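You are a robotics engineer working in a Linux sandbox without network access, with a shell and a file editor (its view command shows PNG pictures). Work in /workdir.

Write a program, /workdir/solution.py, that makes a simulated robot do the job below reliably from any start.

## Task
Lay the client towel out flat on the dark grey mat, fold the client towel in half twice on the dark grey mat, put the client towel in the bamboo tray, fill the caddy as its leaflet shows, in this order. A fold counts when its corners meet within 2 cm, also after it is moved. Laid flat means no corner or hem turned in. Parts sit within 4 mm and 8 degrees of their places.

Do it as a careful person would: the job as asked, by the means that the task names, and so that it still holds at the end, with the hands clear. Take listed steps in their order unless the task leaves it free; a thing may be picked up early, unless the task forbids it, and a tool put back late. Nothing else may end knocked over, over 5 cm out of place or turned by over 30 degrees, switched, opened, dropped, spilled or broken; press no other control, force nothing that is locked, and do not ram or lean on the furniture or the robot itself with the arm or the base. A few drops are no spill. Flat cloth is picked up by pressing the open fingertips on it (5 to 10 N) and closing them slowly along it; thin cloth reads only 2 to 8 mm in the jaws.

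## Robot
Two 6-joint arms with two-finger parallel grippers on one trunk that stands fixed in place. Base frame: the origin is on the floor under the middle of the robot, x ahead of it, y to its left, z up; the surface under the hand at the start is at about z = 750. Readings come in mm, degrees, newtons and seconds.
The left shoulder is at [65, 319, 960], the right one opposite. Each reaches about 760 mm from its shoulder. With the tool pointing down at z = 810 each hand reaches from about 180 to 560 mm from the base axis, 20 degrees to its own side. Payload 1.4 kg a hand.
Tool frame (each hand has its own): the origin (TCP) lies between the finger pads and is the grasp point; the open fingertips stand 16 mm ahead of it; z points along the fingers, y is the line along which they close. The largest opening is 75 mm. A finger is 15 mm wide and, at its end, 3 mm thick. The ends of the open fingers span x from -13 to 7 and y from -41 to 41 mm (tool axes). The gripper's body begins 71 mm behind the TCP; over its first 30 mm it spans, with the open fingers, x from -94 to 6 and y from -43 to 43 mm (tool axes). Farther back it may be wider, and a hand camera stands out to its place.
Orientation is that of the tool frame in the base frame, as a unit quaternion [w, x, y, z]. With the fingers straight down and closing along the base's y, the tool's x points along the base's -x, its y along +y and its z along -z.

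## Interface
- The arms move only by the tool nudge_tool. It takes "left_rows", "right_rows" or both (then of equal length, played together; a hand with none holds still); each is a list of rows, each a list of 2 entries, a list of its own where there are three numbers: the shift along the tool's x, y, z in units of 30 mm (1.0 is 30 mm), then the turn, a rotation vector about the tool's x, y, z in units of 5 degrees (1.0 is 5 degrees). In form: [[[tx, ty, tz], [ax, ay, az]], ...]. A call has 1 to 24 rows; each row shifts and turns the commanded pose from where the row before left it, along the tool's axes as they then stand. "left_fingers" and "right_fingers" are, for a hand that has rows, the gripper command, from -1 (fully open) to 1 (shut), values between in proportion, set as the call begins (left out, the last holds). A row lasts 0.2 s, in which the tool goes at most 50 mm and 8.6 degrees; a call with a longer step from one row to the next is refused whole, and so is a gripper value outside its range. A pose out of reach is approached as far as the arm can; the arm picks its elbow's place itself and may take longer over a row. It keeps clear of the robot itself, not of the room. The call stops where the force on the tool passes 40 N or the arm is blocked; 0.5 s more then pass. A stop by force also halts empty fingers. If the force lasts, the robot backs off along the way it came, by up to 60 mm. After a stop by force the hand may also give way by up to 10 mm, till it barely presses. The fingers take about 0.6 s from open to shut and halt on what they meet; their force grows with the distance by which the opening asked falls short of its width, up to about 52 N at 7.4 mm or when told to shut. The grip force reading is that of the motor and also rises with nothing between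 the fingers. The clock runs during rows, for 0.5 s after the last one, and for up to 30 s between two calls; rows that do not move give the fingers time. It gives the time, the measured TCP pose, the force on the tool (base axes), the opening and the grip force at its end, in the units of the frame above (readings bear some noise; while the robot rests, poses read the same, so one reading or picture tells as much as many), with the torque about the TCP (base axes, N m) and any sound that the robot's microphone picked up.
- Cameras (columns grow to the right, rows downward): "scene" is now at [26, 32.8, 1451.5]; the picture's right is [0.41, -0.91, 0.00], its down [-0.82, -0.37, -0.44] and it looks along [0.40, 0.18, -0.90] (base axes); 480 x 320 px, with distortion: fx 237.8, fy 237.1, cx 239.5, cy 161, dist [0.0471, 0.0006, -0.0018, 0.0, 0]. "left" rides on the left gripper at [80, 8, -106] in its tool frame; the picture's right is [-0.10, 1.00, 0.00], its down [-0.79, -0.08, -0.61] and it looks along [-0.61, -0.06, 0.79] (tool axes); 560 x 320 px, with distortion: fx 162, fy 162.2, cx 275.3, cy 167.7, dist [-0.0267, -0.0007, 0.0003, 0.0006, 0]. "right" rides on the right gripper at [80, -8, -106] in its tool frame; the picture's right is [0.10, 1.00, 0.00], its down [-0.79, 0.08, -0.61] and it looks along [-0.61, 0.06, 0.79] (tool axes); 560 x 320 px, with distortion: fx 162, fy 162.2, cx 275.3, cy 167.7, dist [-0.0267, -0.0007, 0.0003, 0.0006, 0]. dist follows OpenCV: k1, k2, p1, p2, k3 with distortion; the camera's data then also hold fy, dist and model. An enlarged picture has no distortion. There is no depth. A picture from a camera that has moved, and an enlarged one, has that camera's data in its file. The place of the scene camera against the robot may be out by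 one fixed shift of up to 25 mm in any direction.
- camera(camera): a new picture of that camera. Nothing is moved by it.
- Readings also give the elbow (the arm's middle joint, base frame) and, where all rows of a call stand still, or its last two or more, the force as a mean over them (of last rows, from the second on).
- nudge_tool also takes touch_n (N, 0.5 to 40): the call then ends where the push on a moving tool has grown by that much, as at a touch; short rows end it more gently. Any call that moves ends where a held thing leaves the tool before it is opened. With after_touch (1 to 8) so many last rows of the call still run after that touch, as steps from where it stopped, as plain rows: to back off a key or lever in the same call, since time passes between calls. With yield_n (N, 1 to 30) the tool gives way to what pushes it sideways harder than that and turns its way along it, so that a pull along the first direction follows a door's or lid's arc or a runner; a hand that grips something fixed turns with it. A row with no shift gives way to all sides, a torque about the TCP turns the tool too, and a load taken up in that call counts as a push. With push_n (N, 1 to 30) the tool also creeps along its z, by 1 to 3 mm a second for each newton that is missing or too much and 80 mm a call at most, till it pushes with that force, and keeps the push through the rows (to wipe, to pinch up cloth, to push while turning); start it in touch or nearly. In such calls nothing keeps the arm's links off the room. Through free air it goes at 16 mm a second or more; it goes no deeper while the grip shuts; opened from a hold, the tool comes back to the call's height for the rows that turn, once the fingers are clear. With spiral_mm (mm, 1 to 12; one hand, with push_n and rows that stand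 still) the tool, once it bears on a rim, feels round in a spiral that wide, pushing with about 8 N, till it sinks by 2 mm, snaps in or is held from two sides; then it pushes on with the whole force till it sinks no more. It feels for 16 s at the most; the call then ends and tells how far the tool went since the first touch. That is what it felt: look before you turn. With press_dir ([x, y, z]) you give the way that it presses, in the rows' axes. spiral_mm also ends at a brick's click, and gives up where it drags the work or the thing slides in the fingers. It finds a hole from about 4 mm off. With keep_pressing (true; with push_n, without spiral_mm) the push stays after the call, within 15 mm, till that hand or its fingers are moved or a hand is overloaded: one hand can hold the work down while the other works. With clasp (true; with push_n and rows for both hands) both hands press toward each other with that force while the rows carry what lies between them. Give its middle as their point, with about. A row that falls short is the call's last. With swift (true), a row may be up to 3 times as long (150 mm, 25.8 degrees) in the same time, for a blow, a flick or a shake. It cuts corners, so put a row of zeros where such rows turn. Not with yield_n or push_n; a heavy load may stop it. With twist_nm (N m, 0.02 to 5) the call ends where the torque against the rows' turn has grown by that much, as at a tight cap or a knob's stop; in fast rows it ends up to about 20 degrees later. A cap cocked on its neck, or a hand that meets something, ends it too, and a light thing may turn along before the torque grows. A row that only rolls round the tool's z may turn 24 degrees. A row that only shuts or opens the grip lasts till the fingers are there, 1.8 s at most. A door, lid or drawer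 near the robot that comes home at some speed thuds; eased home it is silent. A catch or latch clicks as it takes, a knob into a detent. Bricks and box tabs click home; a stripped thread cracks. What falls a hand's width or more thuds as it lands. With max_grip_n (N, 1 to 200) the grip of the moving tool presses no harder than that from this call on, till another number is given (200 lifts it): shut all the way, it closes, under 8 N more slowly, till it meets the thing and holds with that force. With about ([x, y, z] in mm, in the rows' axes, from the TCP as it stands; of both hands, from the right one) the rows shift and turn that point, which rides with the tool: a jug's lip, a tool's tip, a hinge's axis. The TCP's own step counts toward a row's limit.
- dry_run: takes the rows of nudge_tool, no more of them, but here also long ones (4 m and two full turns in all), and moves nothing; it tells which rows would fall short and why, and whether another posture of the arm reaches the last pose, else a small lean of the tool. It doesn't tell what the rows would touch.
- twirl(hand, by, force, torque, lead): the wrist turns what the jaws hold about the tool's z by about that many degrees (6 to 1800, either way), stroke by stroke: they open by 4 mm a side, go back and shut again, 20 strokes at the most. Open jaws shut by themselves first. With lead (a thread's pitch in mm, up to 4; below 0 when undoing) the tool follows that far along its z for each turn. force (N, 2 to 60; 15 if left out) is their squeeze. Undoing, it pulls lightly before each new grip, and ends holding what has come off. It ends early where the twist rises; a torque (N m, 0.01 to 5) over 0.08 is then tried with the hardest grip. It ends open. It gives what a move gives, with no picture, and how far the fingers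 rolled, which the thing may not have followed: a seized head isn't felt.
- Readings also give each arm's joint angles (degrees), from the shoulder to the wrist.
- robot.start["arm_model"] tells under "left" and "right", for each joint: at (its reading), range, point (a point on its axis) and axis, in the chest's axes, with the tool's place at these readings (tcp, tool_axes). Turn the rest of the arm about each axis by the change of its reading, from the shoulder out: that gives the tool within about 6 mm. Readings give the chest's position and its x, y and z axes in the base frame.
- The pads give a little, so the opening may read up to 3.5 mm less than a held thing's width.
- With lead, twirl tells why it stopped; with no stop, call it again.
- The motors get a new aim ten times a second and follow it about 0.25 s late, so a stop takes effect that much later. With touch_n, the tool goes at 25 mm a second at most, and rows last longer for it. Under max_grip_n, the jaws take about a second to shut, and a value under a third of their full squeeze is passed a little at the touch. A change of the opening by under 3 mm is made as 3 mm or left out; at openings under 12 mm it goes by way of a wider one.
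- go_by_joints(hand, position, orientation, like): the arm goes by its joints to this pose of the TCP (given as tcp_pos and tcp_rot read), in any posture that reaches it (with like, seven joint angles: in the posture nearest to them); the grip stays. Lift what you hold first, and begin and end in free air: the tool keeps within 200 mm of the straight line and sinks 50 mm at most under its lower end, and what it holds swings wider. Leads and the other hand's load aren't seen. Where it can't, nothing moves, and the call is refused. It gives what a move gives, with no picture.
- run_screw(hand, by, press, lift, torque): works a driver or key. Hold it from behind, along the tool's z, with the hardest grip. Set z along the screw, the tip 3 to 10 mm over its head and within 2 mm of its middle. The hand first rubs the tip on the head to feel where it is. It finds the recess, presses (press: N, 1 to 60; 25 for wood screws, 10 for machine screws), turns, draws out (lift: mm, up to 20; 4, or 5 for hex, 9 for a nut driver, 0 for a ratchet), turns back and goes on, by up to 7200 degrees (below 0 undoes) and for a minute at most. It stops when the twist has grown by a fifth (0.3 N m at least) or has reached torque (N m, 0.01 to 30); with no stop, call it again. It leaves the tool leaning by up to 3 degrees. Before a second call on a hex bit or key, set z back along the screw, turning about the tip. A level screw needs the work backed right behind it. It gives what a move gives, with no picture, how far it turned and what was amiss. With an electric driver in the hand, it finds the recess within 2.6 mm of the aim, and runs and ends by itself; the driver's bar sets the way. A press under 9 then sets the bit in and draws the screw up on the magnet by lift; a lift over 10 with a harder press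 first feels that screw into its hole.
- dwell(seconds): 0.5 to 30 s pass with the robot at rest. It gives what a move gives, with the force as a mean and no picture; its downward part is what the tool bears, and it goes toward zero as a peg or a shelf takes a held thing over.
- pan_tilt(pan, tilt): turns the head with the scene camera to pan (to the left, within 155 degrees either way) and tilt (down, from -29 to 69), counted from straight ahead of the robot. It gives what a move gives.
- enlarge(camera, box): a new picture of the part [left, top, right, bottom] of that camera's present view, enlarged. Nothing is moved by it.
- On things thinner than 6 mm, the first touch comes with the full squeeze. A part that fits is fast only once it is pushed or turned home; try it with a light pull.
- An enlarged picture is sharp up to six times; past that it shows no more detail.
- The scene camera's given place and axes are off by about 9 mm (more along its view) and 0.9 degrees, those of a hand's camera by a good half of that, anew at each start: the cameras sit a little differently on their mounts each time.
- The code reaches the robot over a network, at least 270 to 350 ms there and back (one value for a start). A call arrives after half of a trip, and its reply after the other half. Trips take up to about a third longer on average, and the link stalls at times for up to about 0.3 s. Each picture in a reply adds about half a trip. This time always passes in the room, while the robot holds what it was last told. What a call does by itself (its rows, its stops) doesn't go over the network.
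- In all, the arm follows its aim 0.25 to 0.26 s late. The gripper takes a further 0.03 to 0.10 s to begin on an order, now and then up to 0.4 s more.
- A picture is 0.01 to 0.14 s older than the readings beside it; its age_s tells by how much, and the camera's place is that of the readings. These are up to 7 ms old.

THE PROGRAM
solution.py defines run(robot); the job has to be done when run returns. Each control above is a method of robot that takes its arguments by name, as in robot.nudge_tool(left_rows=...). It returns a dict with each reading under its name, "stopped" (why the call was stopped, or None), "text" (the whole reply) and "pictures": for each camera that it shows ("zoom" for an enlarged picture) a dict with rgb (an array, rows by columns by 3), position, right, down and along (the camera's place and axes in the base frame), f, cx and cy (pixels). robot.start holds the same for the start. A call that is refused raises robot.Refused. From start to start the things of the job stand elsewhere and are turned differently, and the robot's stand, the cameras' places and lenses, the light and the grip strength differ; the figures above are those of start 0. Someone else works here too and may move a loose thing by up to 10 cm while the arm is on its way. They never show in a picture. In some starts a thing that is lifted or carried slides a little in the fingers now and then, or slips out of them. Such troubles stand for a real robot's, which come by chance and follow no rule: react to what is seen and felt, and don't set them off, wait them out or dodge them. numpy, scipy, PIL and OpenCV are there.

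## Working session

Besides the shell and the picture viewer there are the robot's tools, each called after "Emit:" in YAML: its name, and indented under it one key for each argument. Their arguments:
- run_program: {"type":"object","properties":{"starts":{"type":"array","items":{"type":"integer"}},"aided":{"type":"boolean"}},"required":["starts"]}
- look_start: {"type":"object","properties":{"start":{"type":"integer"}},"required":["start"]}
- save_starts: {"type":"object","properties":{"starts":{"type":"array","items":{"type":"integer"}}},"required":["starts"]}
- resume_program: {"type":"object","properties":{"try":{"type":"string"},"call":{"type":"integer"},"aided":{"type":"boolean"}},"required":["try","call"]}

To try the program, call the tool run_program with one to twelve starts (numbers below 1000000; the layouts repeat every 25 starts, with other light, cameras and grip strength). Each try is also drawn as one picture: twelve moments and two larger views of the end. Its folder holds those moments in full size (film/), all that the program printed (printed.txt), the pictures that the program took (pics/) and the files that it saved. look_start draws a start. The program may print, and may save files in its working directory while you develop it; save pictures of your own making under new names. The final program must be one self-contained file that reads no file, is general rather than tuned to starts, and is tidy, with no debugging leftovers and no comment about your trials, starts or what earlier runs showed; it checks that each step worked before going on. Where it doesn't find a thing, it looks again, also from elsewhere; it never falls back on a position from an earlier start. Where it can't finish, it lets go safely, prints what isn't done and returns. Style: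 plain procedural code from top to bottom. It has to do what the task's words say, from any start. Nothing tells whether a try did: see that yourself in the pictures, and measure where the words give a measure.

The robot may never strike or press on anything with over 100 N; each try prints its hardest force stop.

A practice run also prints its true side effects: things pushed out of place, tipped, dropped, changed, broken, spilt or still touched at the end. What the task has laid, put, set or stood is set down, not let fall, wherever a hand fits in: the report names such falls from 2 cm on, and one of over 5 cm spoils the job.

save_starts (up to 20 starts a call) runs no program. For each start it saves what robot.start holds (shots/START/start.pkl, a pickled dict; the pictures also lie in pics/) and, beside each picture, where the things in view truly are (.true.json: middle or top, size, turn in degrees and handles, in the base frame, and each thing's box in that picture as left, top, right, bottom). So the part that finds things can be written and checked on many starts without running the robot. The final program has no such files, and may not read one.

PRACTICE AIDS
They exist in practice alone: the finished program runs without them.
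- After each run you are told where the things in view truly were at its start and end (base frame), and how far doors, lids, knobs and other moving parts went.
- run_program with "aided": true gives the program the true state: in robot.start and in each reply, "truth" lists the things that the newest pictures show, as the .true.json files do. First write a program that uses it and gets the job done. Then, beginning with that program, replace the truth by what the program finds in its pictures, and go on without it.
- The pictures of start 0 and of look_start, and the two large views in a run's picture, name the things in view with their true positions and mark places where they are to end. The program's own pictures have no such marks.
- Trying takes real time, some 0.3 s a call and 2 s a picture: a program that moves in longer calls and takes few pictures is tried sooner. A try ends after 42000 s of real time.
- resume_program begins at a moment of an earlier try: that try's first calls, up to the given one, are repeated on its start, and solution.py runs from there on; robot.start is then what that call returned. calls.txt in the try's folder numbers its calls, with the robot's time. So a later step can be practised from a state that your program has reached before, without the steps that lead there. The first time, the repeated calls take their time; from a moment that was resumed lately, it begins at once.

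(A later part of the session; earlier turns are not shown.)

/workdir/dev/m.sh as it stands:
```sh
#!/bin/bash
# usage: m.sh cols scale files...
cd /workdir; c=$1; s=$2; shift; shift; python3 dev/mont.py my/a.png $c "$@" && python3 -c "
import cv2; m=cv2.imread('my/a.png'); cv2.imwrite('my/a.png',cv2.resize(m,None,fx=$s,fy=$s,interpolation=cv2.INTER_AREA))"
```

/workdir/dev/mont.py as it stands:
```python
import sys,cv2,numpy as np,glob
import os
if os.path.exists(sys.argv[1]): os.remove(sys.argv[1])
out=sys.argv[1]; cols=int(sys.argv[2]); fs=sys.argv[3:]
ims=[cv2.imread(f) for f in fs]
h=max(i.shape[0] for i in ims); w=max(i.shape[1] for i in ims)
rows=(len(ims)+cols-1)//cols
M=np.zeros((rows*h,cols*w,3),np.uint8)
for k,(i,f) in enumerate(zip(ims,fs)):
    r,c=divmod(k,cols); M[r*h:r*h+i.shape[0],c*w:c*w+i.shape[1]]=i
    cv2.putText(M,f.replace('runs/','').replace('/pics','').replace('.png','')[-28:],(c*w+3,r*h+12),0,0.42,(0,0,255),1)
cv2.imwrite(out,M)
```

Emit:
run_program:
  starts: [200,201,202,203,204,206,208,209,210,211,222,224]
  aided: true

```text
start 200: the program ran to its end; ended at 2127 s after 1051 calls; force stops 0; side effects: none; picture: runs/096_start200/film.png
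truly, at the start (base frame, mm): client towel middle [377.0, 177.0, 774.0], its own corners [[275.0, 150.0, 753.0], [400.0, 201.0, 753.0], [509.0, 234.0, 753.0], [272.0, 138.0, 753.0]], 22% lying open; dark grey mat top [380.0, 250.0, 750.0], turned -90.0 degrees; bamboo tray top [395.0, -98.0, 754.0], turned -110.0 degrees; manicure caddy middle [445.0, 593.0, 770.0], turned -92.0 degrees; base coat bottle middle [262.0, 658.0, 797.0], turned 111.0 degrees; cherry polish bottle middle [396.0, 388.0, 789.0], turned 161.0 degrees; top coat bottle middle [210.0, 575.0, 797.0], turned -2.0 degrees; nail prep bottle middle [337.0, 662.0, 797.0], turned -92.0 degrees; small oil bottle middle [247.0, 441.0, 764.0], turned 179.0 degrees; hand cream tube middle [203.0, 621.0, 800.0], turned 87.0 degrees; nail dusting brush middle [205.0, 758.0, 765.0], turned -3.0 degrees; bamboo tray middle [395.0, -98.0, 760.0], turned -110.0 degrees; caddy board middle [345.0, 596.0, 754.0], turned -92.0 degrees
truly, at the end (base frame, mm): client towel middle [421.0, -93.0, 766.0], its own corners [[531.0, -57.0, 757.0], [528.0, -57.0, 777.0], [535.0, -56.0, 769.0], [534.0, -50.0, 762.0]], 26% lying open; dark grey mat top [380.0, 250.0, 750.0], turned -90.0 degrees; bamboo tray top [396.0, -98.0, 754.0], turned -108.0 degrees; manicure caddy middle [445.0, 593.0, 770.0], turned -92.0 degrees; base coat bottle middle [471.0, 661.0, 803.0], turned 90.0 degrees; cherry polish bottle middle [471.0, 614.0, 803.0], turned -159.0 degrees; top coat bottle middle [468.0, 570.0, 803.0], turned -32.0 degrees; nail prep bottle middle [466.0, 524.0, 803.0], turned -72.0 degrees; small oil bottle middle [423.0, 643.0, 803.0], turned -16.0 degrees; hand cream tube middle [420.0, 594.0, 806.0],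 turned 88.0 degrees; nail dusting brush middle [419.0, 543.0, 802.0], turned -168.0 degrees; bamboo tray middle [396.0, -98.0, 760.0], turned -108.0 degrees; caddy board middle [345.0, 596.0, 754.0], turned -92.0 degrees
Trouble: a move was stopped: stopped in row 1 (right hand): the held thing left the tool; the commanded pose is now the measured one
The job is done.

start 201: the program ran to its end; ended at 1783 s after 935 calls; force stops 0; side effects: none; picture: runs/096_start201/film.png
truly, at the start (base frame, mm): client towel middle [330.0, 220.0, 779.0], its own corners [[244.0, 164.0, 753.0], [350.0, 249.0, 753.0], [447.0, 294.0, 753.0], [231.0, 186.0, 778.0]], 19% lying open; dark grey mat top [380.0, 250.0, 750.0], turned -90.0 degrees; bamboo tray top [374.0, -22.0, 754.0], turned -83.0 degrees; manicure caddy middle [504.0, 531.0, 770.0], turned 98.0 degrees; base coat bottle middle [237.0, 513.0, 797.0], turned -139.0 degrees; cherry polish bottle middle [340.0, 447.0, 764.0], turned 1.0 degrees; top coat bottle middle [315.0, 669.0, 797.0], turned -155.0 degrees; nail prep bottle middle [373.0, 688.0, 797.0], turned -40.0 degrees; small oil bottle middle [391.0, 607.0, 797.0], turned 10.0 degrees; hand cream tube middle [476.0, 748.0, 764.0], turned 175.0 degrees; nail dusting brush middle [223.0, 581.0, 796.0], turned 89.0 degrees; bamboo tray middle [374.0, -22.0, 760.0], turned -83.0 degrees; caddy board middle [373.0, 593.0, 754.0], turned -91.0 degrees
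truly, at the end (base frame, mm): client towel middle [402.0, 1.0, 767.0], its own corners [[478.0, 84.0, 777.0], [484.0, 81.0, 757.0], [483.0, 87.0, 762.0], [485.0, 90.0, 768.0]], 26% lying open; dark grey mat top [380.0, 250.0, 750.0], turned -90.0 degrees; bamboo tray top [373.0, -19.0, 754.0], turned -81.0 degrees; manicure caddy middle [504.0, 531.0, 770.0], turned 98.0 degrees; base coat bottle middle [489.0, 460.0, 803.0], turned 153.0 degrees; cherry polish bottle middle [483.0, 504.0, 803.0], turned 119.0 degrees; top coat bottle middle [477.0, 551.0, 803.0], turned -146.0 degrees; nail prep bottle middle [470.0, 597.0, 803.0], turned -20.0 degrees; small oil bottle middle [534.0, 486.0, 803.0], turned 30.0 degrees; hand cream tube middle [527.0, 534.0, 806.0], turned 134.0 degrees; nail dusting brush middle [520.0, 583.0, 802.0], turned 49.0 degrees; caddy board middle [373.0, 594.0, 754.0], turned -91.0 degrees; bamboo tray middle [373.0, -19.0, 760.0], turned -81.0 degrees
Trouble: a move was stopped: stopped in row 5 (left hand): the held thing left the tool; the commanded pose is now the measured one
The job is done.

start 202: the program ran to its end; ended at 1731 s after 937 calls; force stops 0; side effects: none; picture: runs/096_start202/film.png
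truly, at the start (base frame, mm): client towel middle [301.0, 206.0, 777.0], its own corners [[217.0, 144.0, 753.0], [318.0, 232.0, 753.0], [426.0, 284.0, 753.0], [196.0, 161.0, 789.0]], 18% lying open; dark grey mat top [380.0, 250.0, 750.0], turned -90.0 degrees; bamboo tray top [343.0, -44.0, 754.0], turned -68.0 degrees; manicure caddy middle [478.0, 656.0, 770.0], turned 115.0 degrees; base coat bottle middle [214.0, 502.0, 797.0], turned -3.0 degrees; cherry polish bottle middle [376.0, 439.0, 764.0], turned -178.0 degrees; top coat bottle middle [304.0, 450.0, 764.0], turned 179.0 degrees; nail prep bottle middle [279.0, 636.0, 797.0], turned 87.0 degrees; small oil bottle middle [355.0, 544.0, 797.0], turned -83.0 degrees; hand cream tube middle [200.0, 583.0, 800.0], turned -15.0 degrees; nail dusting brush middle [293.0, 692.0, 796.0], turned -105.0 degrees; bamboo tray middle [343.0, -44.0, 760.0], turned -68.0 degrees; caddy board middle [355.0, 600.0, 754.0], turned -90.0 degrees
truly, at the end (base frame, mm): client towel middle [372.0, -28.0, 766.0], its own corners [[436.0, 67.0, 769.0], [434.0, 71.0, 763.0], [437.0, 65.0, 757.0], [434.0, 65.0, 777.0]], 26% lying open; dark grey mat top [380.0, 250.0, 750.0], turned -90.0 degrees; bamboo tray top [345.0, -44.0, 754.0], turned -66.0 degrees; manicure caddy middle [478.0, 656.0, 770.0], turned 115.0 degrees; base coat bottle middle [486.0, 582.0, 803.0], turned -63.0 degrees; cherry polish bottle middle [466.0, 624.0, 803.0], turned -27.0 degrees; top coat bottle middle [448.0, 667.0, 803.0], turned -76.0 degrees; nail prep bottle middle [426.0, 708.0, 803.0], turned 47.0 degrees; small oil bottle middle [521.0, 620.0, 803.0], turned -53.0 degrees; hand cream tube middle [501.0, 667.0, 806.0], turned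 59.0 degrees; nail dusting brush middle [479.0, 711.0, 802.0], turned -144.0 degrees; bamboo tray middle [345.0, -44.0, 760.0], turned -66.0 degrees; caddy board middle [355.0, 600.0, 754.0], turned -90.0 degrees
The job is done.

start 203: the program ran to its end; ended at 2601 s after 1391 calls; force stops 0; side effects: mc cream is still touched; picture: runs/096_start203/film.png
truly, at the start (base frame, mm): client towel middle [380.0, 206.0, 779.0], its own corners [[274.0, 199.0, 753.0], [410.0, 216.0, 753.0], [523.0, 185.0, 757.0], [282.0, 225.0, 776.0]], 18% lying open; dark grey mat top [380.0, 300.0, 750.0], turned -90.0 degrees; bamboo tray top [389.0, -31.0, 754.0], turned -74.0 degrees; manicure caddy middle [467.0, 676.0, 770.0], turned -7.0 degrees; base coat bottle middle [226.0, 639.0, 797.0], turned -178.0 degrees; cherry polish bottle middle [230.0, 709.0, 797.0], turned 80.0 degrees; top coat bottle middle [495.0, 564.0, 797.0], turned 56.0 degrees; nail prep bottle middle [276.0, 674.0, 797.0], turned 4.0 degrees; small oil bottle middle [335.0, 741.0, 797.0], turned -8.0 degrees; hand cream tube middle [223.0, 583.0, 800.0], turned 49.0 degrees; nail dusting brush middle [451.0, 509.0, 765.0], turned 9.0 degrees; bamboo tray middle [389.0, -31.0, 760.0], turned -74.0 degrees; caddy board middle [348.0, 648.0, 754.0], turned -88.0 degrees
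truly, at the end (base frame, mm): client towel middle [413.0, 0.0, 766.0], its own corners [[480.0, 91.0, 772.0], [481.0, 85.0, 762.0], [483.0, 77.0, 757.0], [478.0, 86.0, 781.0]], 26% lying open; dark grey mat top [380.0, 300.0, 750.0], turned -90.0 degrees; bamboo tray top [383.0, -33.0, 754.0], turned -73.0 degrees; manicure caddy middle [467.0, 676.0, 770.0], turned -7.0 degrees; base coat bottle middle [401.0, 709.0, 803.0], turned 162.0 degrees; cherry polish bottle middle [447.0, 702.0, 803.0], turned 100.0 degrees; top coat bottle middle [492.0, 696.0, 803.0], turned 106.0 degrees; nail prep bottle middle [538.0, 692.0, 803.0], turned 24.0 degrees; small oil bottle middle [335.0, 741.0, 797.0], turned -8.0 degrees; hand cream tube middle [465.0, 652.0, 818.0], turned 17.0 degrees; nail dusting brush middle [513.0, 646.0, 802.0], turned 163.0 degrees; caddy board middle [348.0, 648.0, 754.0], turned -88.0 degrees; caddy leaflet middle [725.0, 604.0, 883.0], turned -85.0 degrees; bamboo tray middle [383.0, -33.0, 760.0], turned -73.0 degrees
Trouble: a move was stopped: stopped in row 4 (left hand): the held thing left the tool; the commanded pose is now the measured one

start 204: the program ran to its end; ended at 2607 s after 1153 calls; force stops 0; side effects: towel tray was pushed out of place; picture: runs/096_start204/film.png
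truly, at the start (base frame, mm): client towel middle [319.0, 228.0, 779.0], its own corners [[242.0, 159.0, 753.0], [334.0, 259.0, 753.0], [432.0, 321.0, 753.0], [229.0, 172.0, 777.0]], 18% lying open; dark grey mat top [380.0, 250.0, 750.0], turned -90.0 degrees; bamboo tray top [374.0, -112.0, 754.0], turned -88.0 degrees; manicure caddy middle [493.0, 626.0, 770.0], turned -67.0 degrees; base coat bottle middle [222.0, 637.0, 797.0], turned 147.0 degrees; cherry polish bottle middle [213.0, 505.0, 797.0], turned -81.0 degrees; top coat bottle middle [290.0, 663.0, 797.0], turned -84.0 degrees; nail prep bottle middle [373.0, 436.0, 764.0], turned 2.0 degrees; small oil bottle middle [286.0, 445.0, 764.0], turned -177.0 degrees; hand cream tube middle [281.0, 611.0, 800.0], turned 135.0 degrees; nail dusting brush middle [357.0, 659.0, 796.0], turned 129.0 degrees; bamboo tray middle [374.0, -112.0, 760.0], turned -88.0 degrees; caddy board middle [355.0, 600.0, 754.0], turned -90.0 degrees
truly, at the end (base frame, mm): client towel middle [384.0, 240.0, 753.0], its own corners [[252.0, 446.0, 753.0], [235.0, 49.0, 762.0], [527.0, 44.0, 753.0], [548.0, 422.0, 754.0]], 99% lying open; dark grey mat top [380.0, 250.0, 750.0], turned -90.0 degrees; bamboo tray top [381.0, -255.0, 754.0], turned -3.0 degrees; manicure caddy middle [493.0, 626.0, 770.0], turned -67.0 degrees; base coat bottle middle [222.0, 637.0, 797.0], turned 147.0 degrees; cherry polish bottle middle [213.0, 505.0, 797.0], turned -81.0 degrees; top coat bottle middle [290.0, 663.0, 797.0], turned -84.0 degrees; nail prep bottle middle [409.0, 555.0, 772.0], turned -176.0 degrees; small oil bottle middle [358.0, 562.0, 797.0], turned -93.0 degrees; hand cream tube middle [281.0, 611.0, 800.0],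 turned 135.0 degrees; nail dusting brush middle [357.0, 659.0, 796.0], turned 129.0 degrees; bamboo tray middle [381.0, -255.0, 760.0], turned -3.0 degrees; caddy board middle [355.0, 600.0, 754.0], turned -90.0 degrees
Trouble: a move was stopped: stopped in row 4 (left hand): the held thing left the tool; the commanded pose is now the measured one
Trouble: a move was stopped: stopped in row 4 (left hand): the held thing left the tool; the commanded pose is now the measured one
Trouble: the towel's top layer could not be pinched
Trouble: a move was stopped: stopped in row 1 (right hand): the held thing left the tool; the commanded pose is now the measured one
Trouble: the left hand has no room at the towel

start 206: the program ran to its end; ended at 2434 s after 1242 calls; force stops 0; side effects: none; picture: runs/096_start206/film.png
truly, at the start (base frame, mm): client towel middle [346.0, 183.0, 778.0], its own corners [[265.0, 123.0, 753.0], [366.0, 211.0, 753.0], [467.0, 256.0, 753.0], [254.0, 138.0, 772.0]], 18% lying open; dark grey mat top [380.0, 250.0, 750.0], turned -90.0 degrees; bamboo tray top [316.0, -20.0, 754.0], turned -91.0 degrees; manicure caddy middle [458.0, 583.0, 770.0], turned -90.0 degrees; base coat bottle middle [248.0, 661.0, 797.0], turned -70.0 degrees; cherry polish bottle middle [301.0, 739.0, 764.0], turned -179.0 degrees; top coat bottle middle [304.0, 535.0, 797.0], turned 19.0 degrees; nail prep bottle middle [361.0, 665.0, 797.0], turned 158.0 degrees; small oil bottle middle [202.0, 504.0, 797.0], turned 48.0 degrees; hand cream tube middle [370.0, 526.0, 800.0], turned 1.0 degrees; nail dusting brush middle [348.0, 582.0, 796.0], turned -90.0 degrees; bamboo tray middle [316.0, -20.0, 760.0], turned -91.0 degrees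; caddy board middle [358.0, 582.0, 754.0], turned -90.0 degrees
truly, at the end (base frame, mm): client towel middle [346.0, -12.0, 766.0], its own corners [[445.0, 61.0, 768.0], [438.0, 58.0, 762.0], [443.0, 54.0, 757.0], [435.0, 53.0, 776.0]], 26% lying open; dark grey mat top [380.0, 250.0, 750.0], turned -90.0 degrees; bamboo tray top [318.0, -25.0, 754.0], turned -91.0 degrees; manicure caddy middle [459.0, 583.0, 770.0], turned -90.0 degrees; base coat bottle middle [483.0, 653.0, 803.0], turned -91.0 degrees; cherry polish bottle middle [484.0, 606.0, 803.0], turned -161.0 degrees; top coat bottle middle [484.0, 560.0, 803.0], turned 29.0 degrees; nail prep bottle middle [484.0, 515.0, 803.0], turned 168.0 degrees; small oil bottle middle [435.0, 633.0, 803.0], turned 9.0 degrees; hand cream tube middle [434.0, 583.0, 806.0], turned 11.0 degrees; nail dusting brush middle [435.0, 533.0, 802.0], turned -149.0 degrees; caddy board middle [359.0, 583.0, 754.0], turned -90.0 degrees; bamboo tray middle [318.0, -25.0, 760.0], turned -91.0 degrees
The job is done.

start 208: the program ran to its end; ended at 1890 s after 1009 calls; force stops 0; side effects: none; picture: runs/096_start208/film.png
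truly, at the start (base frame, mm): client towel middle [295.0, 214.0, 779.0], its own corners [[227.0, 134.0, 753.0], [308.0, 243.0, 753.0], [414.0, 310.0, 753.0], [214.0, 134.0, 781.0]], 20% lying open; dark grey mat top [380.0, 250.0, 750.0], turned -90.0 degrees; bamboo tray top [394.0, 2.0, 754.0], turned -70.0 degrees; manicure caddy middle [498.0, 623.0, 770.0], turned 103.0 degrees; base coat bottle middle [205.0, 758.0, 764.0], turned -180.0 degrees; cherry polish bottle middle [332.0, 683.0, 797.0], turned 128.0 degrees; top coat bottle middle [388.0, 570.0, 797.0], turned -9.0 degrees; nail prep bottle middle [200.0, 591.0, 797.0], turned 81.0 degrees; small oil bottle middle [281.0, 583.0, 797.0], turned 21.0 degrees; hand cream tube middle [283.0, 525.0, 800.0], turned -65.0 degrees; nail dusting brush middle [368.0, 464.0, 765.0], turned 175.0 degrees; bamboo tray middle [394.0, 2.0, 760.0], turned -70.0 degrees; caddy board middle [350.0, 602.0, 754.0], turned -90.0 degrees
truly, at the end (base frame, mm): client towel middle [416.0, 30.0, 767.0], its own corners [[483.0, 128.0, 774.0], [486.0, 111.0, 757.0], [479.0, 119.0, 758.0], [481.0, 131.0, 759.0]], 27% lying open; dark grey mat top [380.0, 250.0, 750.0], turned -90.0 degrees; bamboo tray top [393.0, 4.0, 754.0], turned -69.0 degrees; manicure caddy middle [499.0, 623.0, 770.0], turned 103.0 degrees; base coat bottle middle [491.0, 551.0, 803.0], turned -146.0 degrees; cherry polish bottle middle [479.0, 596.0, 803.0], turned 139.0 degrees; top coat bottle middle [471.0, 641.0, 803.0], turned 31.0 degrees; nail prep bottle middle [461.0, 686.0, 803.0], turned 92.0 degrees; small oil bottle middle [534.0, 579.0, 803.0], turned 31.0 degrees; hand cream tube middle [521.0, 629.0, 806.0], turned -96.0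 degrees; nail dusting brush middle [512.0, 677.0, 802.0], turned -148.0 degrees; caddy board middle [350.0, 603.0, 754.0], turned -90.0 degrees; bamboo tray middle [393.0, 4.0, 760.0], turned -69.0 degrees
The job is done.

start 209: the program ran to its end; ended at 2602 s after 1157 calls; force stops 0; side effects: towel tray was pushed out of place; client towel is still touched; picture: runs/096_start209/film.png
truly, at the start (base frame, mm): client towel middle [300.0, 162.0, 778.0], its own corners [[223.0, 94.0, 753.0], [318.0, 191.0, 753.0], [424.0, 236.0, 753.0], [208.0, 112.0, 773.0]], 18% lying open; dark grey mat top [380.0, 150.0, 750.0], turned -90.0 degrees; bamboo tray top [333.0, -106.0, 754.0], turned -94.0 degrees; manicure caddy middle [488.0, 493.0, 770.0], turned -94.0 degrees; base coat bottle middle [348.0, 523.0, 797.0], turned 9.0 degrees; cherry polish bottle middle [383.0, 418.0, 797.0], turned -44.0 degrees; top coat bottle middle [337.0, 591.0, 797.0], turned 151.0 degrees; nail prep bottle middle [389.0, 588.0, 797.0], turned 160.0 degrees; small oil bottle middle [270.0, 578.0, 797.0], turned 111.0 degrees; hand cream tube middle [313.0, 426.0, 800.0], turned 48.0 degrees; nail dusting brush middle [241.0, 522.0, 796.0], turned 92.0 degrees; bamboo tray middle [333.0, -106.0, 760.0], turned -94.0 degrees; caddy board middle [388.0, 501.0, 754.0], turned -94.0 degrees
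truly, at the end (base frame, mm): client towel middle [381.0, -380.0, 780.0], its own corners [[308.0, -282.0, 764.0], [304.0, -297.0, 767.0], [303.0, -317.0, 774.0], [319.0, -281.0, 757.0]], 24% lying open; dark grey mat top [380.0, 150.0, 750.0], turned -90.0 degrees; bamboo tray top [382.0, -322.0, 754.0], turned -2.0 degrees; manicure caddy middle [488.0, 493.0, 770.0], turned -94.0 degrees; base coat bottle middle [348.0, 523.0, 797.0], turned 9.0 degrees; cherry polish bottle middle [383.0, 418.0, 797.0], turned -44.0 degrees; top coat bottle middle [337.0, 591.0, 797.0], turned 151.0 degrees; nail prep bottle middle [389.0, 588.0, 797.0], turned 160.0 degrees; small oil bottle middle [270.0, 578.0, 797.0], turned 111.0 degrees; hand cream tube middle [313.0, 426.0, 800.0], turned 48.0 degrees; nail dusting brush middle [241.0, 522.0, 796.0], turned 92.0 degrees; bamboo tray middle [382.0, -322.0, 760.0], turned -2.0 degrees; caddy board middle [388.0, 501.0, 754.0], turned -94.0 degrees
Trouble: the towel's corners are 23 mm apart

start 210: the program ran to its end; ended at 1353 s after 735 calls; force stops 0; side effects: none; picture: runs/096_start210/film.png
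truly, at the start (base frame, mm): client towel middle [309.0, 183.0, 777.0], its own corners [[229.0, 120.0, 753.0], [328.0, 210.0, 753.0], [427.0, 261.0, 753.0], [213.0, 136.0, 775.0]], 17% lying open; dark grey mat top [380.0, 250.0, 750.0], turned -90.0 degrees; bamboo tray top [398.0, -73.0, 754.0], turned -110.0 degrees; manicure caddy middle [461.0, 533.0, 770.0], turned 87.0 degrees; base coat bottle middle [217.0, 643.0, 797.0], turned 117.0 degrees; cherry polish bottle middle [458.0, 716.0, 764.0], turned -9.0 degrees; top coat bottle middle [214.0, 496.0, 797.0], turned -59.0 degrees; nail prep bottle middle [261.0, 566.0, 797.0], turned -73.0 degrees; small oil bottle middle [307.0, 670.0, 797.0], turned -111.0 degrees; hand cream tube middle [204.0, 586.0, 800.0], turned 97.0 degrees; nail dusting brush middle [361.0, 507.0, 796.0], turned -178.0 degrees; bamboo tray middle [398.0, -73.0, 760.0], turned -110.0 degrees; caddy board middle [359.0, 577.0, 754.0], turned -97.0 degrees
truly, at the end (base frame, mm): client towel middle [419.0, -74.0, 766.0], its own corners [[533.0, -42.0, 768.0], [532.0, -35.0, 763.0], [531.0, -39.0, 758.0], [526.0, -44.0, 777.0]], 26% lying open; dark grey mat top [380.0, 250.0, 750.0], turned -90.0 degrees; bamboo tray top [396.0, -73.0, 754.0], turned -109.0 degrees; manicure caddy middle [461.0, 533.0, 770.0], turned 87.0 degrees; base coat bottle middle [434.0, 466.0, 803.0], turned 87.0 degrees; cherry polish bottle middle [435.0, 511.0, 803.0], turned 64.0 degrees; top coat bottle middle [438.0, 557.0, 803.0], turned -29.0 degrees; nail prep bottle middle [440.0, 602.0, 803.0], turned -74.0 degrees; small oil bottle middle [482.0, 482.0, 803.0], turned -111.0 degrees; hand cream tube middle [485.0, 531.0, 806.0],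 turned 97.0 degrees; nail dusting brush middle [487.0, 582.0, 802.0], turned 151.0 degrees; bamboo tray middle [396.0, -73.0, 760.0], turned -109.0 degrees; caddy board middle [359.0, 577.0, 754.0], turned -97.0 degrees
The job is done.

start 211: the program ran to its end; ended at 2434 s after 1216 calls; force stops 0; side effects: none; picture: runs/096_start211/film.png
truly, at the start (base frame, mm): client towel middle [336.0, 267.0, 773.0], its own corners [[235.0, 224.0, 753.0], [353.0, 299.0, 753.0], [475.0, 340.0, 753.0], [238.0, 235.0, 786.0]], 25% lying open; dark grey mat top [380.0, 300.0, 750.0], turned -90.0 degrees; bamboo tray top [380.0, -50.0, 754.0], turned -101.0 degrees; manicure caddy middle [470.0, 637.0, 770.0], turned 109.0 degrees; base coat bottle middle [207.0, 730.0, 797.0], turned -1.0 degrees; cherry polish bottle middle [318.0, 572.0, 797.0], turned -24.0 degrees; top coat bottle middle [244.0, 645.0, 797.0], turned 171.0 degrees; nail prep bottle middle [287.0, 755.0, 797.0], turned 123.0 degrees; small oil bottle middle [329.0, 659.0, 797.0], turned -130.0 degrees; hand cream tube middle [268.0, 699.0, 800.0], turned 28.0 degrees; nail dusting brush middle [360.0, 739.0, 796.0], turned -169.0 degrees; bamboo tray middle [380.0, -50.0, 760.0], turned -101.0 degrees; caddy board middle [376.0, 678.0, 754.0], turned -81.0 degrees
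truly, at the end (base frame, mm): client towel middle [416.0, -36.0, 766.0], its own corners [[518.0, 17.0, 757.0], [515.0, 17.0, 777.0], [521.0, 23.0, 770.0], [518.0, 23.0, 762.0]], 26% lying open; dark grey mat top [380.0, 300.0, 750.0], turned -90.0 degrees; bamboo tray top [384.0, -52.0, 754.0], turned -100.0 degrees; manicure caddy middle [470.0, 637.0, 770.0], turned 109.0 degrees; base coat bottle middle [469.0, 564.0, 803.0], turned -40.0 degrees; cherry polish bottle middle [455.0, 606.0, 803.0], turned 5.0 degrees; top coat bottle middle [439.0, 652.0, 803.0], turned -168.0 degrees; nail prep bottle middle [425.0, 695.0, 803.0], turned 132.0 degrees; small oil bottle middle [510.0, 598.0, 803.0], turned -120.0 degrees; hand cream tube middle [493.0, 646.0, 806.0], turned 28.0 degrees; nail dusting brush middle [475.0, 693.0, 802.0], turned 153.0 degrees; caddy board middle [376.0, 678.0, 754.0], turned -81.0 degrees; bamboo tray middle [384.0, -52.0, 760.0], turned -100.0 degrees
Trouble: the towel's corners are 25 mm apart
The job is done.

start 222: the program ran to its end; ended at 1369 s after 748 calls; force stops 0; side effects: none; picture: runs/096_start222/film.png
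truly, at the start (base frame, mm): client towel middle [333.0, 229.0, 778.0], its own corners [[248.0, 168.0, 753.0], [351.0, 255.0, 753.0], [456.0, 310.0, 753.0], [235.0, 191.0, 777.0]], 18% lying open; dark grey mat top [380.0, 250.0, 750.0], turned -90.0 degrees; bamboo tray top [396.0, -75.0, 754.0], turned -96.0 degrees; manicure caddy middle [455.0, 600.0, 770.0], turned -90.0 degrees; base coat bottle middle [228.0, 625.0, 797.0], turned 95.0 degrees; cherry polish bottle middle [345.0, 534.0, 797.0], turned -90.0 degrees; top coat bottle middle [275.0, 648.0, 797.0], turned -91.0 degrees; nail prep bottle middle [354.0, 627.0, 797.0], turned -71.0 degrees; small oil bottle middle [297.0, 516.0, 797.0], turned -45.0 degrees; hand cream tube middle [196.0, 677.0, 800.0], turned -159.0 degrees; nail dusting brush middle [207.0, 462.0, 765.0], turned 0.0 degrees; bamboo tray middle [396.0, -75.0, 760.0], turned -96.0 degrees; caddy board middle [355.0, 600.0, 754.0], turned -90.0 degrees
truly, at the end (base frame, mm): client towel middle [421.0, -64.0, 766.0], its own corners [[522.0, 0.0, 771.0], [519.0, 4.0, 764.0], [522.0, -1.0, 758.0], [512.0, -4.0, 775.0]], 26% lying open; dark grey mat top [380.0, 250.0, 750.0], turned -90.0 degrees; bamboo tray top [396.0, -74.0, 754.0], turned -95.0 degrees; manicure caddy middle [455.0, 600.0, 770.0], turned -90.0 degrees; base coat bottle middle [480.0, 670.0, 803.0], turned 75.0 degrees; cherry polish bottle middle [480.0, 622.0, 803.0], turned -71.0 degrees; top coat bottle middle [480.0, 578.0, 803.0], turned -91.0 degrees; nail prep bottle middle [479.0, 532.0, 803.0], turned -51.0 degrees; small oil bottle middle [431.0, 650.0, 803.0], turned -24.0 degrees; hand cream tube middle [431.0, 600.0, 806.0], turned -169.0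 degrees; nail dusting brush middle [431.0, 549.0, 802.0], turned 14.0 degrees; bamboo tray middle [396.0, -74.0, 760.0], turned -95.0 degrees; caddy board middle [355.0, 600.0, 754.0], turned -90.0 degrees
The job is done.

start 224: the program ran to its end; ended at 2391 s after 1183 calls; force stops 0; side effects: none; picture: runs/096_start224/film.png
truly, at the start (base frame, mm): client towel middle [314.0, 157.0, 778.0], its own corners [[212.0, 141.0, 753.0], [344.0, 170.0, 753.0], [458.0, 152.0, 753.0], [212.0, 168.0, 776.0]], 18% lying open; dark grey mat top [380.0, 250.0, 750.0], turned -90.0 degrees; bamboo tray top [395.0, -49.0, 754.0], turned -111.0 degrees; manicure caddy middle [465.0, 530.0, 770.0], turned 95.0 degrees; base coat bottle middle [206.0, 594.0, 797.0], turned 112.0 degrees; cherry polish bottle middle [282.0, 506.0, 797.0], turned -106.0 degrees; top coat bottle middle [297.0, 653.0, 797.0], turned -169.0 degrees; nail prep bottle middle [478.0, 679.0, 797.0], turned -172.0 degrees; small oil bottle middle [205.0, 541.0, 797.0], turned 40.0 degrees; hand cream tube middle [229.0, 659.0, 800.0], turned -34.0 degrees; nail dusting brush middle [400.0, 738.0, 765.0], turned -179.0 degrees; bamboo tray middle [395.0, -49.0, 760.0], turned -111.0 degrees; caddy board middle [357.0, 599.0, 754.0], turned -88.0 degrees
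truly, at the end (base frame, mm): client towel middle [434.0, -39.0, 766.0], its own corners [[539.0, 0.0, 769.0], [550.0, -6.0, 765.0], [548.0, -9.0, 757.0], [539.0, -5.0, 775.0]], 26% lying open; dark grey mat top [380.0, 250.0, 750.0], turned -90.0 degrees; bamboo tray top [396.0, -51.0, 754.0], turned -110.0 degrees; manicure caddy middle [465.0, 530.0, 770.0], turned 95.0 degrees; base coat bottle middle [447.0, 459.0, 803.0], turned 71.0 degrees; cherry polish bottle middle [443.0, 505.0, 803.0], turned -96.0 degrees; top coat bottle middle [440.0, 550.0, 803.0], turned -158.0 degrees; nail prep bottle middle [436.0, 596.0, 803.0], turned -123.0 degrees; small oil bottle middle [493.0, 483.0, 803.0], turned 81.0 degrees; hand cream tube middle [490.0, 532.0, 806.0], turned -24.0 degrees; nail dusting brush middle [486.0, 583.0, 802.0], turned -106.0 degrees; bamboo tray middle [396.0, -51.0, 760.0], turned -110.0 degrees; caddy board middle [357.0, 599.0, 754.0], turned -88.0 degrees
Trouble: a move was stopped: stopped in row 4 (left hand): the held thing left the tool; the commanded pose is now the measured one
Trouble: a move was stopped: stopped in row 20 (left hand): the held thing left the tool; the commanded pose is now the measured one
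The job is done.
```

```bash
cd /workdir; cat dev/sum.py | head -30; python3 dev/sum.py 096 | cut -c1-420; grep -h "MIDDLE" runs/096*/log.txt | awk '{printf "%s %s/%s; ", $3, $4, $5}'
```

```text
import sys,glob,re,numpy as np
for d in sorted(glob.glob('/workdir/runs/%03d_*'%int(sys.argv[1]))):
    if len(sys.argv)>2 and d.split('start')[1] not in sys.argv[2:]: continue
    L=open(d+'/log.txt').read().split('\n'); o=[]; lay=None; side=''
    for i,l in enumerate(L):
        m=re.match(r'(\d+)\|(\d+)s\s+(.*)',l)
        if not m: continue
        t=m.group(3); a=[np.array(x.split(),float) for x in re.findall(r'\[([-\d. ]+)\]',t)]
        if t.startswith('FLAT?'):
            if lay: o.append(lay+('' if lay=='D' else '%d/%d'%(a[1][0],a[1][2])+('' if 'False' not in t else '!')))
            lay='D'
        if t.startswith('LAY'): lay=t[4].upper()
        if t.startswith('CHECKPOINT') and t.split()[1] in ('flat','home','clear'): o.append('<%s %s>'%(t.split()[1],m.group(2))); lay=None
        if t.startswith('CORNERS'):
            g=re.search(r'max ([\d.]+)',L[i+1]); o.append('%s%d'%('m' if 'left' in t else 't',float(t.split()[-1]))+('(%d)'%float(g.group(1)) if g else ''))
        if t.startswith('TROUBLE'): o.append('X')
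    print(d.split('start')[1],*o)
200 <clear 266> D C251/254! H288/295 <flat 641> m12(15) X D C250/289 H290/293 <flat 1240> m24(27) m14(18) t18(22) t6(10) <home 1575>
201 <clear 231> D C122/257! D C253/241 H289/295 <flat 814> m15(19) t21(25) t4(9) <home 1106> X
202 <clear 293> D C167/256! C201/288! H293/287 <flat 767> m22(29) m7(13) t21(23) t13(14) t4(6) <home 1141>
203 <clear 220> D C284/287! C290/288! C269/260 X H89/296 D C191/26! D C268/289 H281/254 C257/213 H285/285 <flat 1476> m19(22) m8(14) t17(20) t20(24) t3(14) <home 1970>
204 X X <clear 389> D C151/283! H274/283 H285/281 <flat 885> m18(21) X m15(21) X D C118/143! D C143/154 D X C278/57! D C227/287 H294/277 H258/284! C219/256 H292/297
206 <clear 125> D D C264/216 H265/279 C262/260 H242/253 C196/213! H255/256 D C232/217 H292/279! H286/291 <flat 1435> m20(25) m8(12) t16(19) t9(13) <home 1766>
208 <clear 231> D C245/239 H293/287 <flat 605> m18(18) m14(24) t25(32) t21(25) t9(20) <home 1104>
209 <clear 125> D C193/220! D D D C225/279 H275/277 H289/290 <flat 1065> m12(18) t37(42) t23(28) X D D C281/274 H235/295 C241/244! H271/263 C249/240 H280/279 <flat 2389> m15(21)
210 <clear 122> D C208/286 H293/283 <flat 476> m23(26) m13(12) t20(22) t8(11) <home 829>
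211 <clear 131> D C252/243 H279/293 <flat 492> m12(18) t27(54) t39(42) t33(38) t25(30) X D C135/291! C286/273 H276/285 H271/283 C286/285 <flat 1552> m16(22) m10(12) t19(22) t4(9) <home 1904>
222 <clear 257> D C285/286 H289/281 <flat 606> m27(30) m7(11) t18(21) t7(12) <home 929>
224 <clear 124> D C139/291! H296/255 C218/217! X H162/238! D C227/222! H263/247 C216/195 H244/255 C193/210! H293/279 <flat 1426> m15(20) t35(39) t14(18) t5(13) <home 1761> X
right 134.57/126.54; left 127.17/125.47; right 124.56/127.19; left 126.11/126.68; right 129.04/125.07; left 125.89/131.01; right 124.56/127.42; left 123.23/126.42; right 123.15/123.56; left 127.67/125.81; right 126.89/129.39; left 130.02/122.93; right 121.29/123.78; left 125.74/127.93; right 127.45/127.28; left 128.17/126.48; right 127.76/127.63; left 128.66/125.23; right 126.95/129.19; left 128.74/129.13; right 129.51/125.89; left 129.69/125.13; right 131.54/123.29; left 126.08/128.74; right 129.71/126.55; left 126.52/126.06; right 126.25/126.23; left 127.08/125.32; right 128.21/124.74; left 129.06/126.65; 
```

```bash
cd /workdir && for s in 208 209 211; do echo == $s; grep -E "GAPS|scoop|ENDS|FRAME|TROUBLE" runs/096_start$s/log.txt | grep -v "f2laid\|f2open" | head -16 | cut -c1-130; done; grep -E "pinch" runs/096_start208/log.txt | tail -7 | awk '{print $1,$3,$NF}' | tr '\n' ';'; dev/m.sh 4 0.7 $(ls runs/096_start208/s_*_k.png) $(ls runs/096_start209/s_*_k.png | sort -t_ -k3 -n | head -3) $(ls runs/096_start211/s_*_k.png | head -4)
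```

```text
== 208
311|694s FRAME 1 [343.8 240. ] [160.2 401.8] -0.76 0.55
312|694s GAPS fold1 [283. 432.] [-11.   0.] [-5. -1.] [ -11. -388.] z [ 3.  8. 13.  3.] max 389.0
324|722s ENDS [323.8  39.7] [316.1 410.4] -0.36 w 8.3
344|758s FRAME 2 [343.2 335.2] [157.3 209.7] -6.01 0.28
345|758s GAPS fold2 [292. 436.] [-12.   1.] [ 4. 18.] [-15.  -9.] z [ 3.  7. 11. 21.] max 18.0
350|766s GAPS left [292. 436.] [-12.   1.] [ 4. 18.] [-15.  -9.] z [ 3.  7. 11. 21.] max 18.0
433|919s GAPS left [302. 466.] [-11.   1.] [ 6. 13.] [-24.  -4.] z [ 3.  7. 11. 19.] max 24.0
440|936s FRAME 2 [343.4 364.2] [164.4 207.3] -10.81 0.28
441|936s GAPS fold2 [302. 466.] [-11.   1.] [ 6. 13.] [-24.  -4.] z [ 3.  7. 11. 19.] max 24.0
454|963s scoop [272.7 272.2] [164.4 207.3] -10.81 4.5 w 9.1
465|989s FRAME tray [ 351.5 -222. ] [169. 210.] 0.0 [ 353.  -229.5   86.5] -18.9
470|994s GAPS right [ 294. -122.] [-10.  -1.] [ 7. 23.] [-27. -18.] z [ 7. 11. 15. 20.] max 32.0
492|1029s GAPS right [ 295. -106.] [-11.  -2.] [-4. 24.] [-17. -18.] z [ 7. 11. 13. 24.] max 25.0
513|1067s GAPS right [296. -98.] [-11.  -2.] [-6. -3.] [-14.   7.] z [ 7. 10. 11. 27.] max 20.0
531|1101s GAPS home [465. 114.] [-7.  8.] [-2.  3.] [-3. 17.] z [ 7.  8.  9. 24.] max 21.0
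1009|1887s GAPS end [465. 114.] [-7.  8.] [-2.  3.] [-3. 17.] z [ 7.  8.  9. 24.] max 21.0
== 209
501|1149s FRAME 1 [355.9 113.9] [160.9 400.2] 1.99 0.54
502|1149s GAPS fold1 [284. 306.] [-9. -3.] [-8. -2.] [  12. -389.] z [ 5. 14.  7.  3.] max 391.0
515|1178s ENDS [342.6 -85.4] [324.2 289.6] 0.94 w 8.1
534|1212s FRAME 2 [347.5 192.1] [161.4 203.1] -0.44 0.27
535|1212s GAPS fold2 [284. 290.] [-8. -2.] [-12.  14.] [ -1. -17.] z [ 4. 14. 30. 26.] max 18.0
540|1221s GAPS left [284. 290.] [-8. -2.] [-12.  14.] [ -1. -17.] z [ 4. 14. 30. 26.] max 18.0
547|1238s FRAME 2 [347.6 192. ] [161.2 202.7] -0.28 0.27
548|1238s GAPS fold2 [284. 290.] [-8. -2.] [-12.  14.] [ -1. -17.] z [ 4. 14. 30. 26.] max 18.0
560|1262s scoop [296.5  90.9] [161.2 202.7] -0.28 4.4 w 12.1
571|1287s FRAME tray [ 366. -328.] [160. 210.] 0.0 [ 369.5 -341.    87.8] -14.33
576|1292s GAPS right [ 305. -222.] [-9.  0.] [-6. 20.] [-13. -40.] z [ 8. 15. 20. 24.] max 42.0
644|1414s GAPS right [ 304. -211.] [-8.  0.] [-15.  -6.] [ -5. -13.] z [ 8. 14. 20. 30.] max 28.0
644|1414s TROUBLE the towel's corners are 23 mm apart
1093|2474s FRAME 1 [355.6 118.5] [161.7 405. ] 1.64 0.55
1094|2474s GAPS fold1 [285. 310.] [-10.  -2.] [-7.  0.] [  10. -391.] z [ 3. 10.  9.  3.] max 391.0
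1108|2505s ENDS [344.7 -81.9] [320.6 291.3] 2.08 w 7.9
== 211
264|578s FRAME 1 [334.8 309.1] [160.3 409.8] -0.87 0.54
265|578s GAPS fold1 [267. 496.] [-5.  3.] [-7.  2.] [  -1. -386.] z [ 3.  9. 17.  3.] max 389.0
277|606s ENDS [317.8 104.5] [307.3 478.7] -0.85 w 8.4
298|643s FRAME 2 [331.1 384.7] [162.  211.4] -1.16 0.28
299|643s GAPS fold2 [266. 478.] [-5.  3.] [ 0. 15.] [-14. -12.] z [ 3.  8. 13. 23.] max 18.0
304|651s GAPS left [266. 478.] [-5.  3.] [ 0. 15.] [-14. -12.] z [ 3.  8. 13. 23.] max 18.0
311|668s FRAME 2 [331.1 384.7] [162.4 211.7] -1.29 0.28
312|668s GAPS fold2 [266. 478.] [-5.  3.] [ 0. 15.] [-14. -12.] z [ 3.  8. 13. 23.] max 18.0
326|696s scoop [277.5 280. ] [162.4 211.7] -1.29 4.27 w 8.4
337|723s FRAME tray [ 334.7 -214.9] [180.5 207.9] 2.35 [ 346.2 -231.    86.5] -1.5
342|728s GAPS right [ 274. -110.] [-7.  0.] [ 6. 25.] [-30. -45.] z [ 7. 12. 23. 25.] max 54.0
364|763s GAPS right [ 275. -115.] [-7.  0.] [ 4. 16.] [-26. -33.] z [ 7. 12. 20. 23.] max 42.0
386|799s GAPS right [279. -97.] [-8.  0.] [-2.  8.] [-24. -29.] z [ 7. 12. 13. 24.] max 38.0
407|837s GAPS right [279. -97.] [-7.  1.] [-12.  -4.] [-14. -10.] z [ 7. 11. 13. 25.] max 30.0
407|837s TROUBLE the towel's corners are 25 mm apart
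754|1640s FRAME 1 [341.4 304. ] [160.1 401.1] 1.43 0.54
357|783s left 7.5;372|814s left 1.0;388|846s left 8.6;403|873s left 7.3;418|900s left 3.9;477|1011s right 3.6;498|1049s right 4.9;
```

View /workdir/my/a.png

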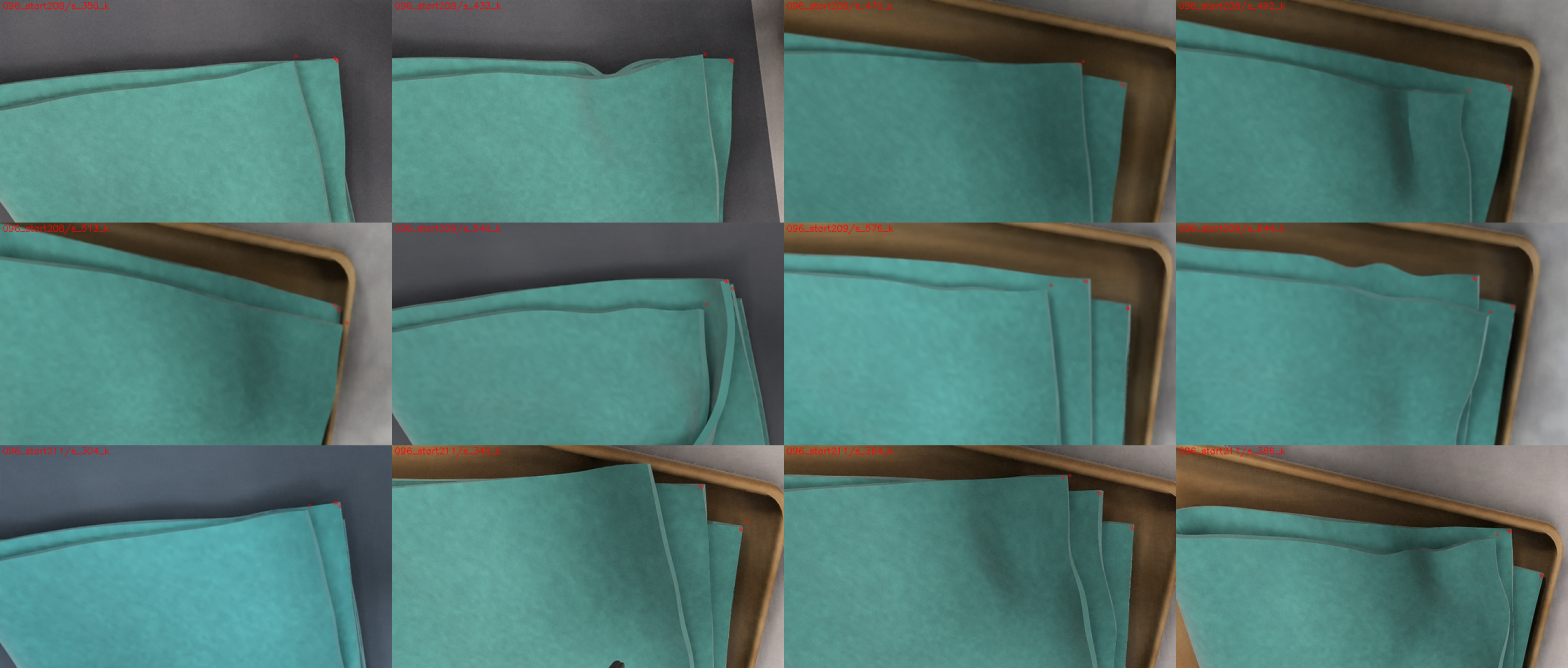

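```bash
cd /workdir && cat > dev/s1.py <<'E'
import glob,re,sys,numpy as np
np.set_printoptions(precision=0,suppress=True,linewidth=200)
def lay(t):
    a=[np.array(x.split(),float) for x in re.findall(r'\[([-\d. ]+)\]',t)]
    return a
F=lambda v:'%4d%4d'%tuple(v[:2])
for f in sorted(sum((glob.glob('runs/%s_*/log.txt'%r) for r in sys.argv[1:]),[])):
    o='';mid=[];last=None;st=0
    for l in open(f):
        t=l.split('s ',1)[-1].strip()
        if t.startswith('MIDDLE '): mid.append(float(t.split()[2])-float(t.split()[3]))
        if t.startswith('GAPS fold1'):
            if o: print(o)
            a=lay(t); o='%s mid %s f1 L%4d R%4d'%(f[14:17],F(mid[::-1]) if mid else '',a[1][0],a[2][0]); mid=[]; st=1
        if t.startswith('GAPS fold2'):
            a=lay(t); last=a
            if st==1: o+=' | f2 3:%s 4:%s'%(F(a[3]+a[2]),F(a[3])); st=2
        if t.startswith('scoop'): o+=' | h%4.1f w%5.1f'%(float(t.split()[-3]),float(t.split()[-1])); st=3
        if t.startswith('GAPS right') and st==3:
            a=lay(t); o+=' d3:%s d4:%s'%(F(a[3]+a[2]-last[3]-last[2]),F(a[3]-last[3])); st=4
        if t.startswith('GAPS home'):
            a=lay(t)
    if o: print(o)
E
python3 dev/s1.py 085 096
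```

```text
180 mid  f1 L  -8 R  -9 | f2 3:  -5  12 4:  -5  -1 | h 1.9 w  8.3 d3:  -2  -9 d4:  -6 -19
182 mid  f1 L -10 R  -9 | f2 3:  -3   8 4:   7 -11 | h 3.8 w  8.7 d3:   1  -6 d4:  -2 -13
182 mid  f1 L -13 R -46
187 mid  f1 L  -7 R  -5 | f2 3:   1  11 4:   3  -1
187 mid  f1 L  -7 R  -2 | f2 3:  -5   5 4:  -7 -10 | h 2.5 w  8.2 d3:  -1  -5 d4:  -1 -12
188 mid  f1 L  -9 R -10 | f2 3:   4   5 4:  10 -13
188 mid  f1 L  -8 R  -4 | f2 3:  -2  10 4:   9   7 | h 6.3 w 12.1 d3:  -1  -6 d4: -11 -14
189 mid  f1 L  -8 R  -5 | f2 3:   0  11 4:  -3 -12 | h 5.0 w 12.2 d3:  -3  -6 d4:  -6 -16
190 mid  f1 L  -6 R  -6 | f2 3:  -1  11 4:  -3  -4 | h 5.2 w  8.4 d3:  -4  -7 d4:  -7 -15
192 mid  f1 L  -9 R -12 | f2 3:   1  10 4:  10 -11
192 mid  f1 L  -7 R -11 | f2 3:   2   4 4:  12 -16 | h 3.6 w  8.4 d3:   2   0 d4:  -2 -11
193 mid  f1 L  -8 R  -3 | f2 3:  -4   9 4:  -8  -4 | h 2.7 w  8.6 d3:  -2  -7 d4:  -4 -16
194 mid  f1 L  -6 R -10 | f2 3:   4   5 4:  14 -14 | h 4.2 w  8.8 d3:  -1  -2 d4:  -6 -14
195 mid  f1 L  -8 R -10 | f2 3:  10  11 4:  15 -13
195 mid  f1 L -11 R  -5 | f2 3:  -5   8 4:  -7 -13 | h 1.9 w  9.2 d3:  -3  -5 d4:  -8 -14
196 mid  f1 L -12 R -11 | f2 3:  -4   7 4:  12 -17
196 mid  f1 L  -5 R -12 | f2 3:   5  11 4:   7  -9
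196 mid  f1 L  -8 R  -6 | f2 3:  -3   7 4:   1  -4 | h 4.7 w  8.4 d3:  -2  -5 d4:  -7 -14
200 mid    1   8 f1 L  -6 R  -1 | f2 3:  -7   5 4:  -7 -10
200 mid    0  -2 f1 L  -9 R -12 | f2 3:  -2   2 4:   8 -23 | h 2.9 w  8.7 d3:   0   3 d4:  -7  -6
201 mid   -5   3 f1 L  -5 R  -6 | f2 3:  -7   8 4:  -5 -11 | h 4.0 w  8.4 d3:  -2  -6 d4:  -6 -11
202 mid   -3  -2 f1 L -10 R -12 | f2 3:  -7   0 4:   5 -26 | h 4.2 w  8.9 d3:   3  -2 d4:  -2 -13
203 mid    1   0 f1 L -15 R  -6 | f2 3:  -6   6 4:  -6 -16 | h 3.7 w  8.4 d3:   5   3 d4:  -5 -13
204 mid    7  -2 f1 L -11 R -10 | f2 3:  -6   0 4:   1 -20
206 mid   -2  -2 f1 L  -5 R  -8 | f2 3:  -9   2 4:  -5 -23 | h 4.4 w  9.4 d3:   2   0 d4:   0  -8
208 mid    1   0 f1 L -11 R  -5 | f2 3: -11   9 4: -15  -9 | h 4.5 w  9.1 d3:  -2  -4 d4:  -3 -14
209 mid    3   0 f1 L  -9 R  -8 | f2 3: -13  -3 4:  -1 -17 | h 4.4 w 12.1 d3:  -6 -17 d4: -12 -23
209 mid    0  -2 f1 L -10 R  -7 | f2 3: -12   1 4: -13 -17 | h 4.4 w  7.9
210 mid    4   3 f1 L  -8 R -13 | f2 3:   1   6 4:  14 -16 | h 4.7 w  8.8 d3:   0  -1 d4:  -2 -12
211 mid   -2   8 f1 L  -5 R  -7 | f2 3: -14   3 4: -14 -12 | h 4.3 w  8.4 d3: -10 -23 d4: -16 -33
211 mid    0   3 f1 L  -8 R  -9 | f2 3:  -7   0 4:   7 -17 | h 4.3 w  8.6 d3:   1   2 d4:  -9 -13
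222 mid    1   0 f1 L  -6 R -11 | f2 3:  -4  -2 4:   2 -30 | h 2.5 w  9.0 d3:   2   2 d4:  -1 -10
224 mid    2   3 f1 L  -4 R -11 | f2 3:  -3   1 4:   9 -14 | h 3.8 w  8.6 d3:  -2 -18 d4:  -6 -23
```

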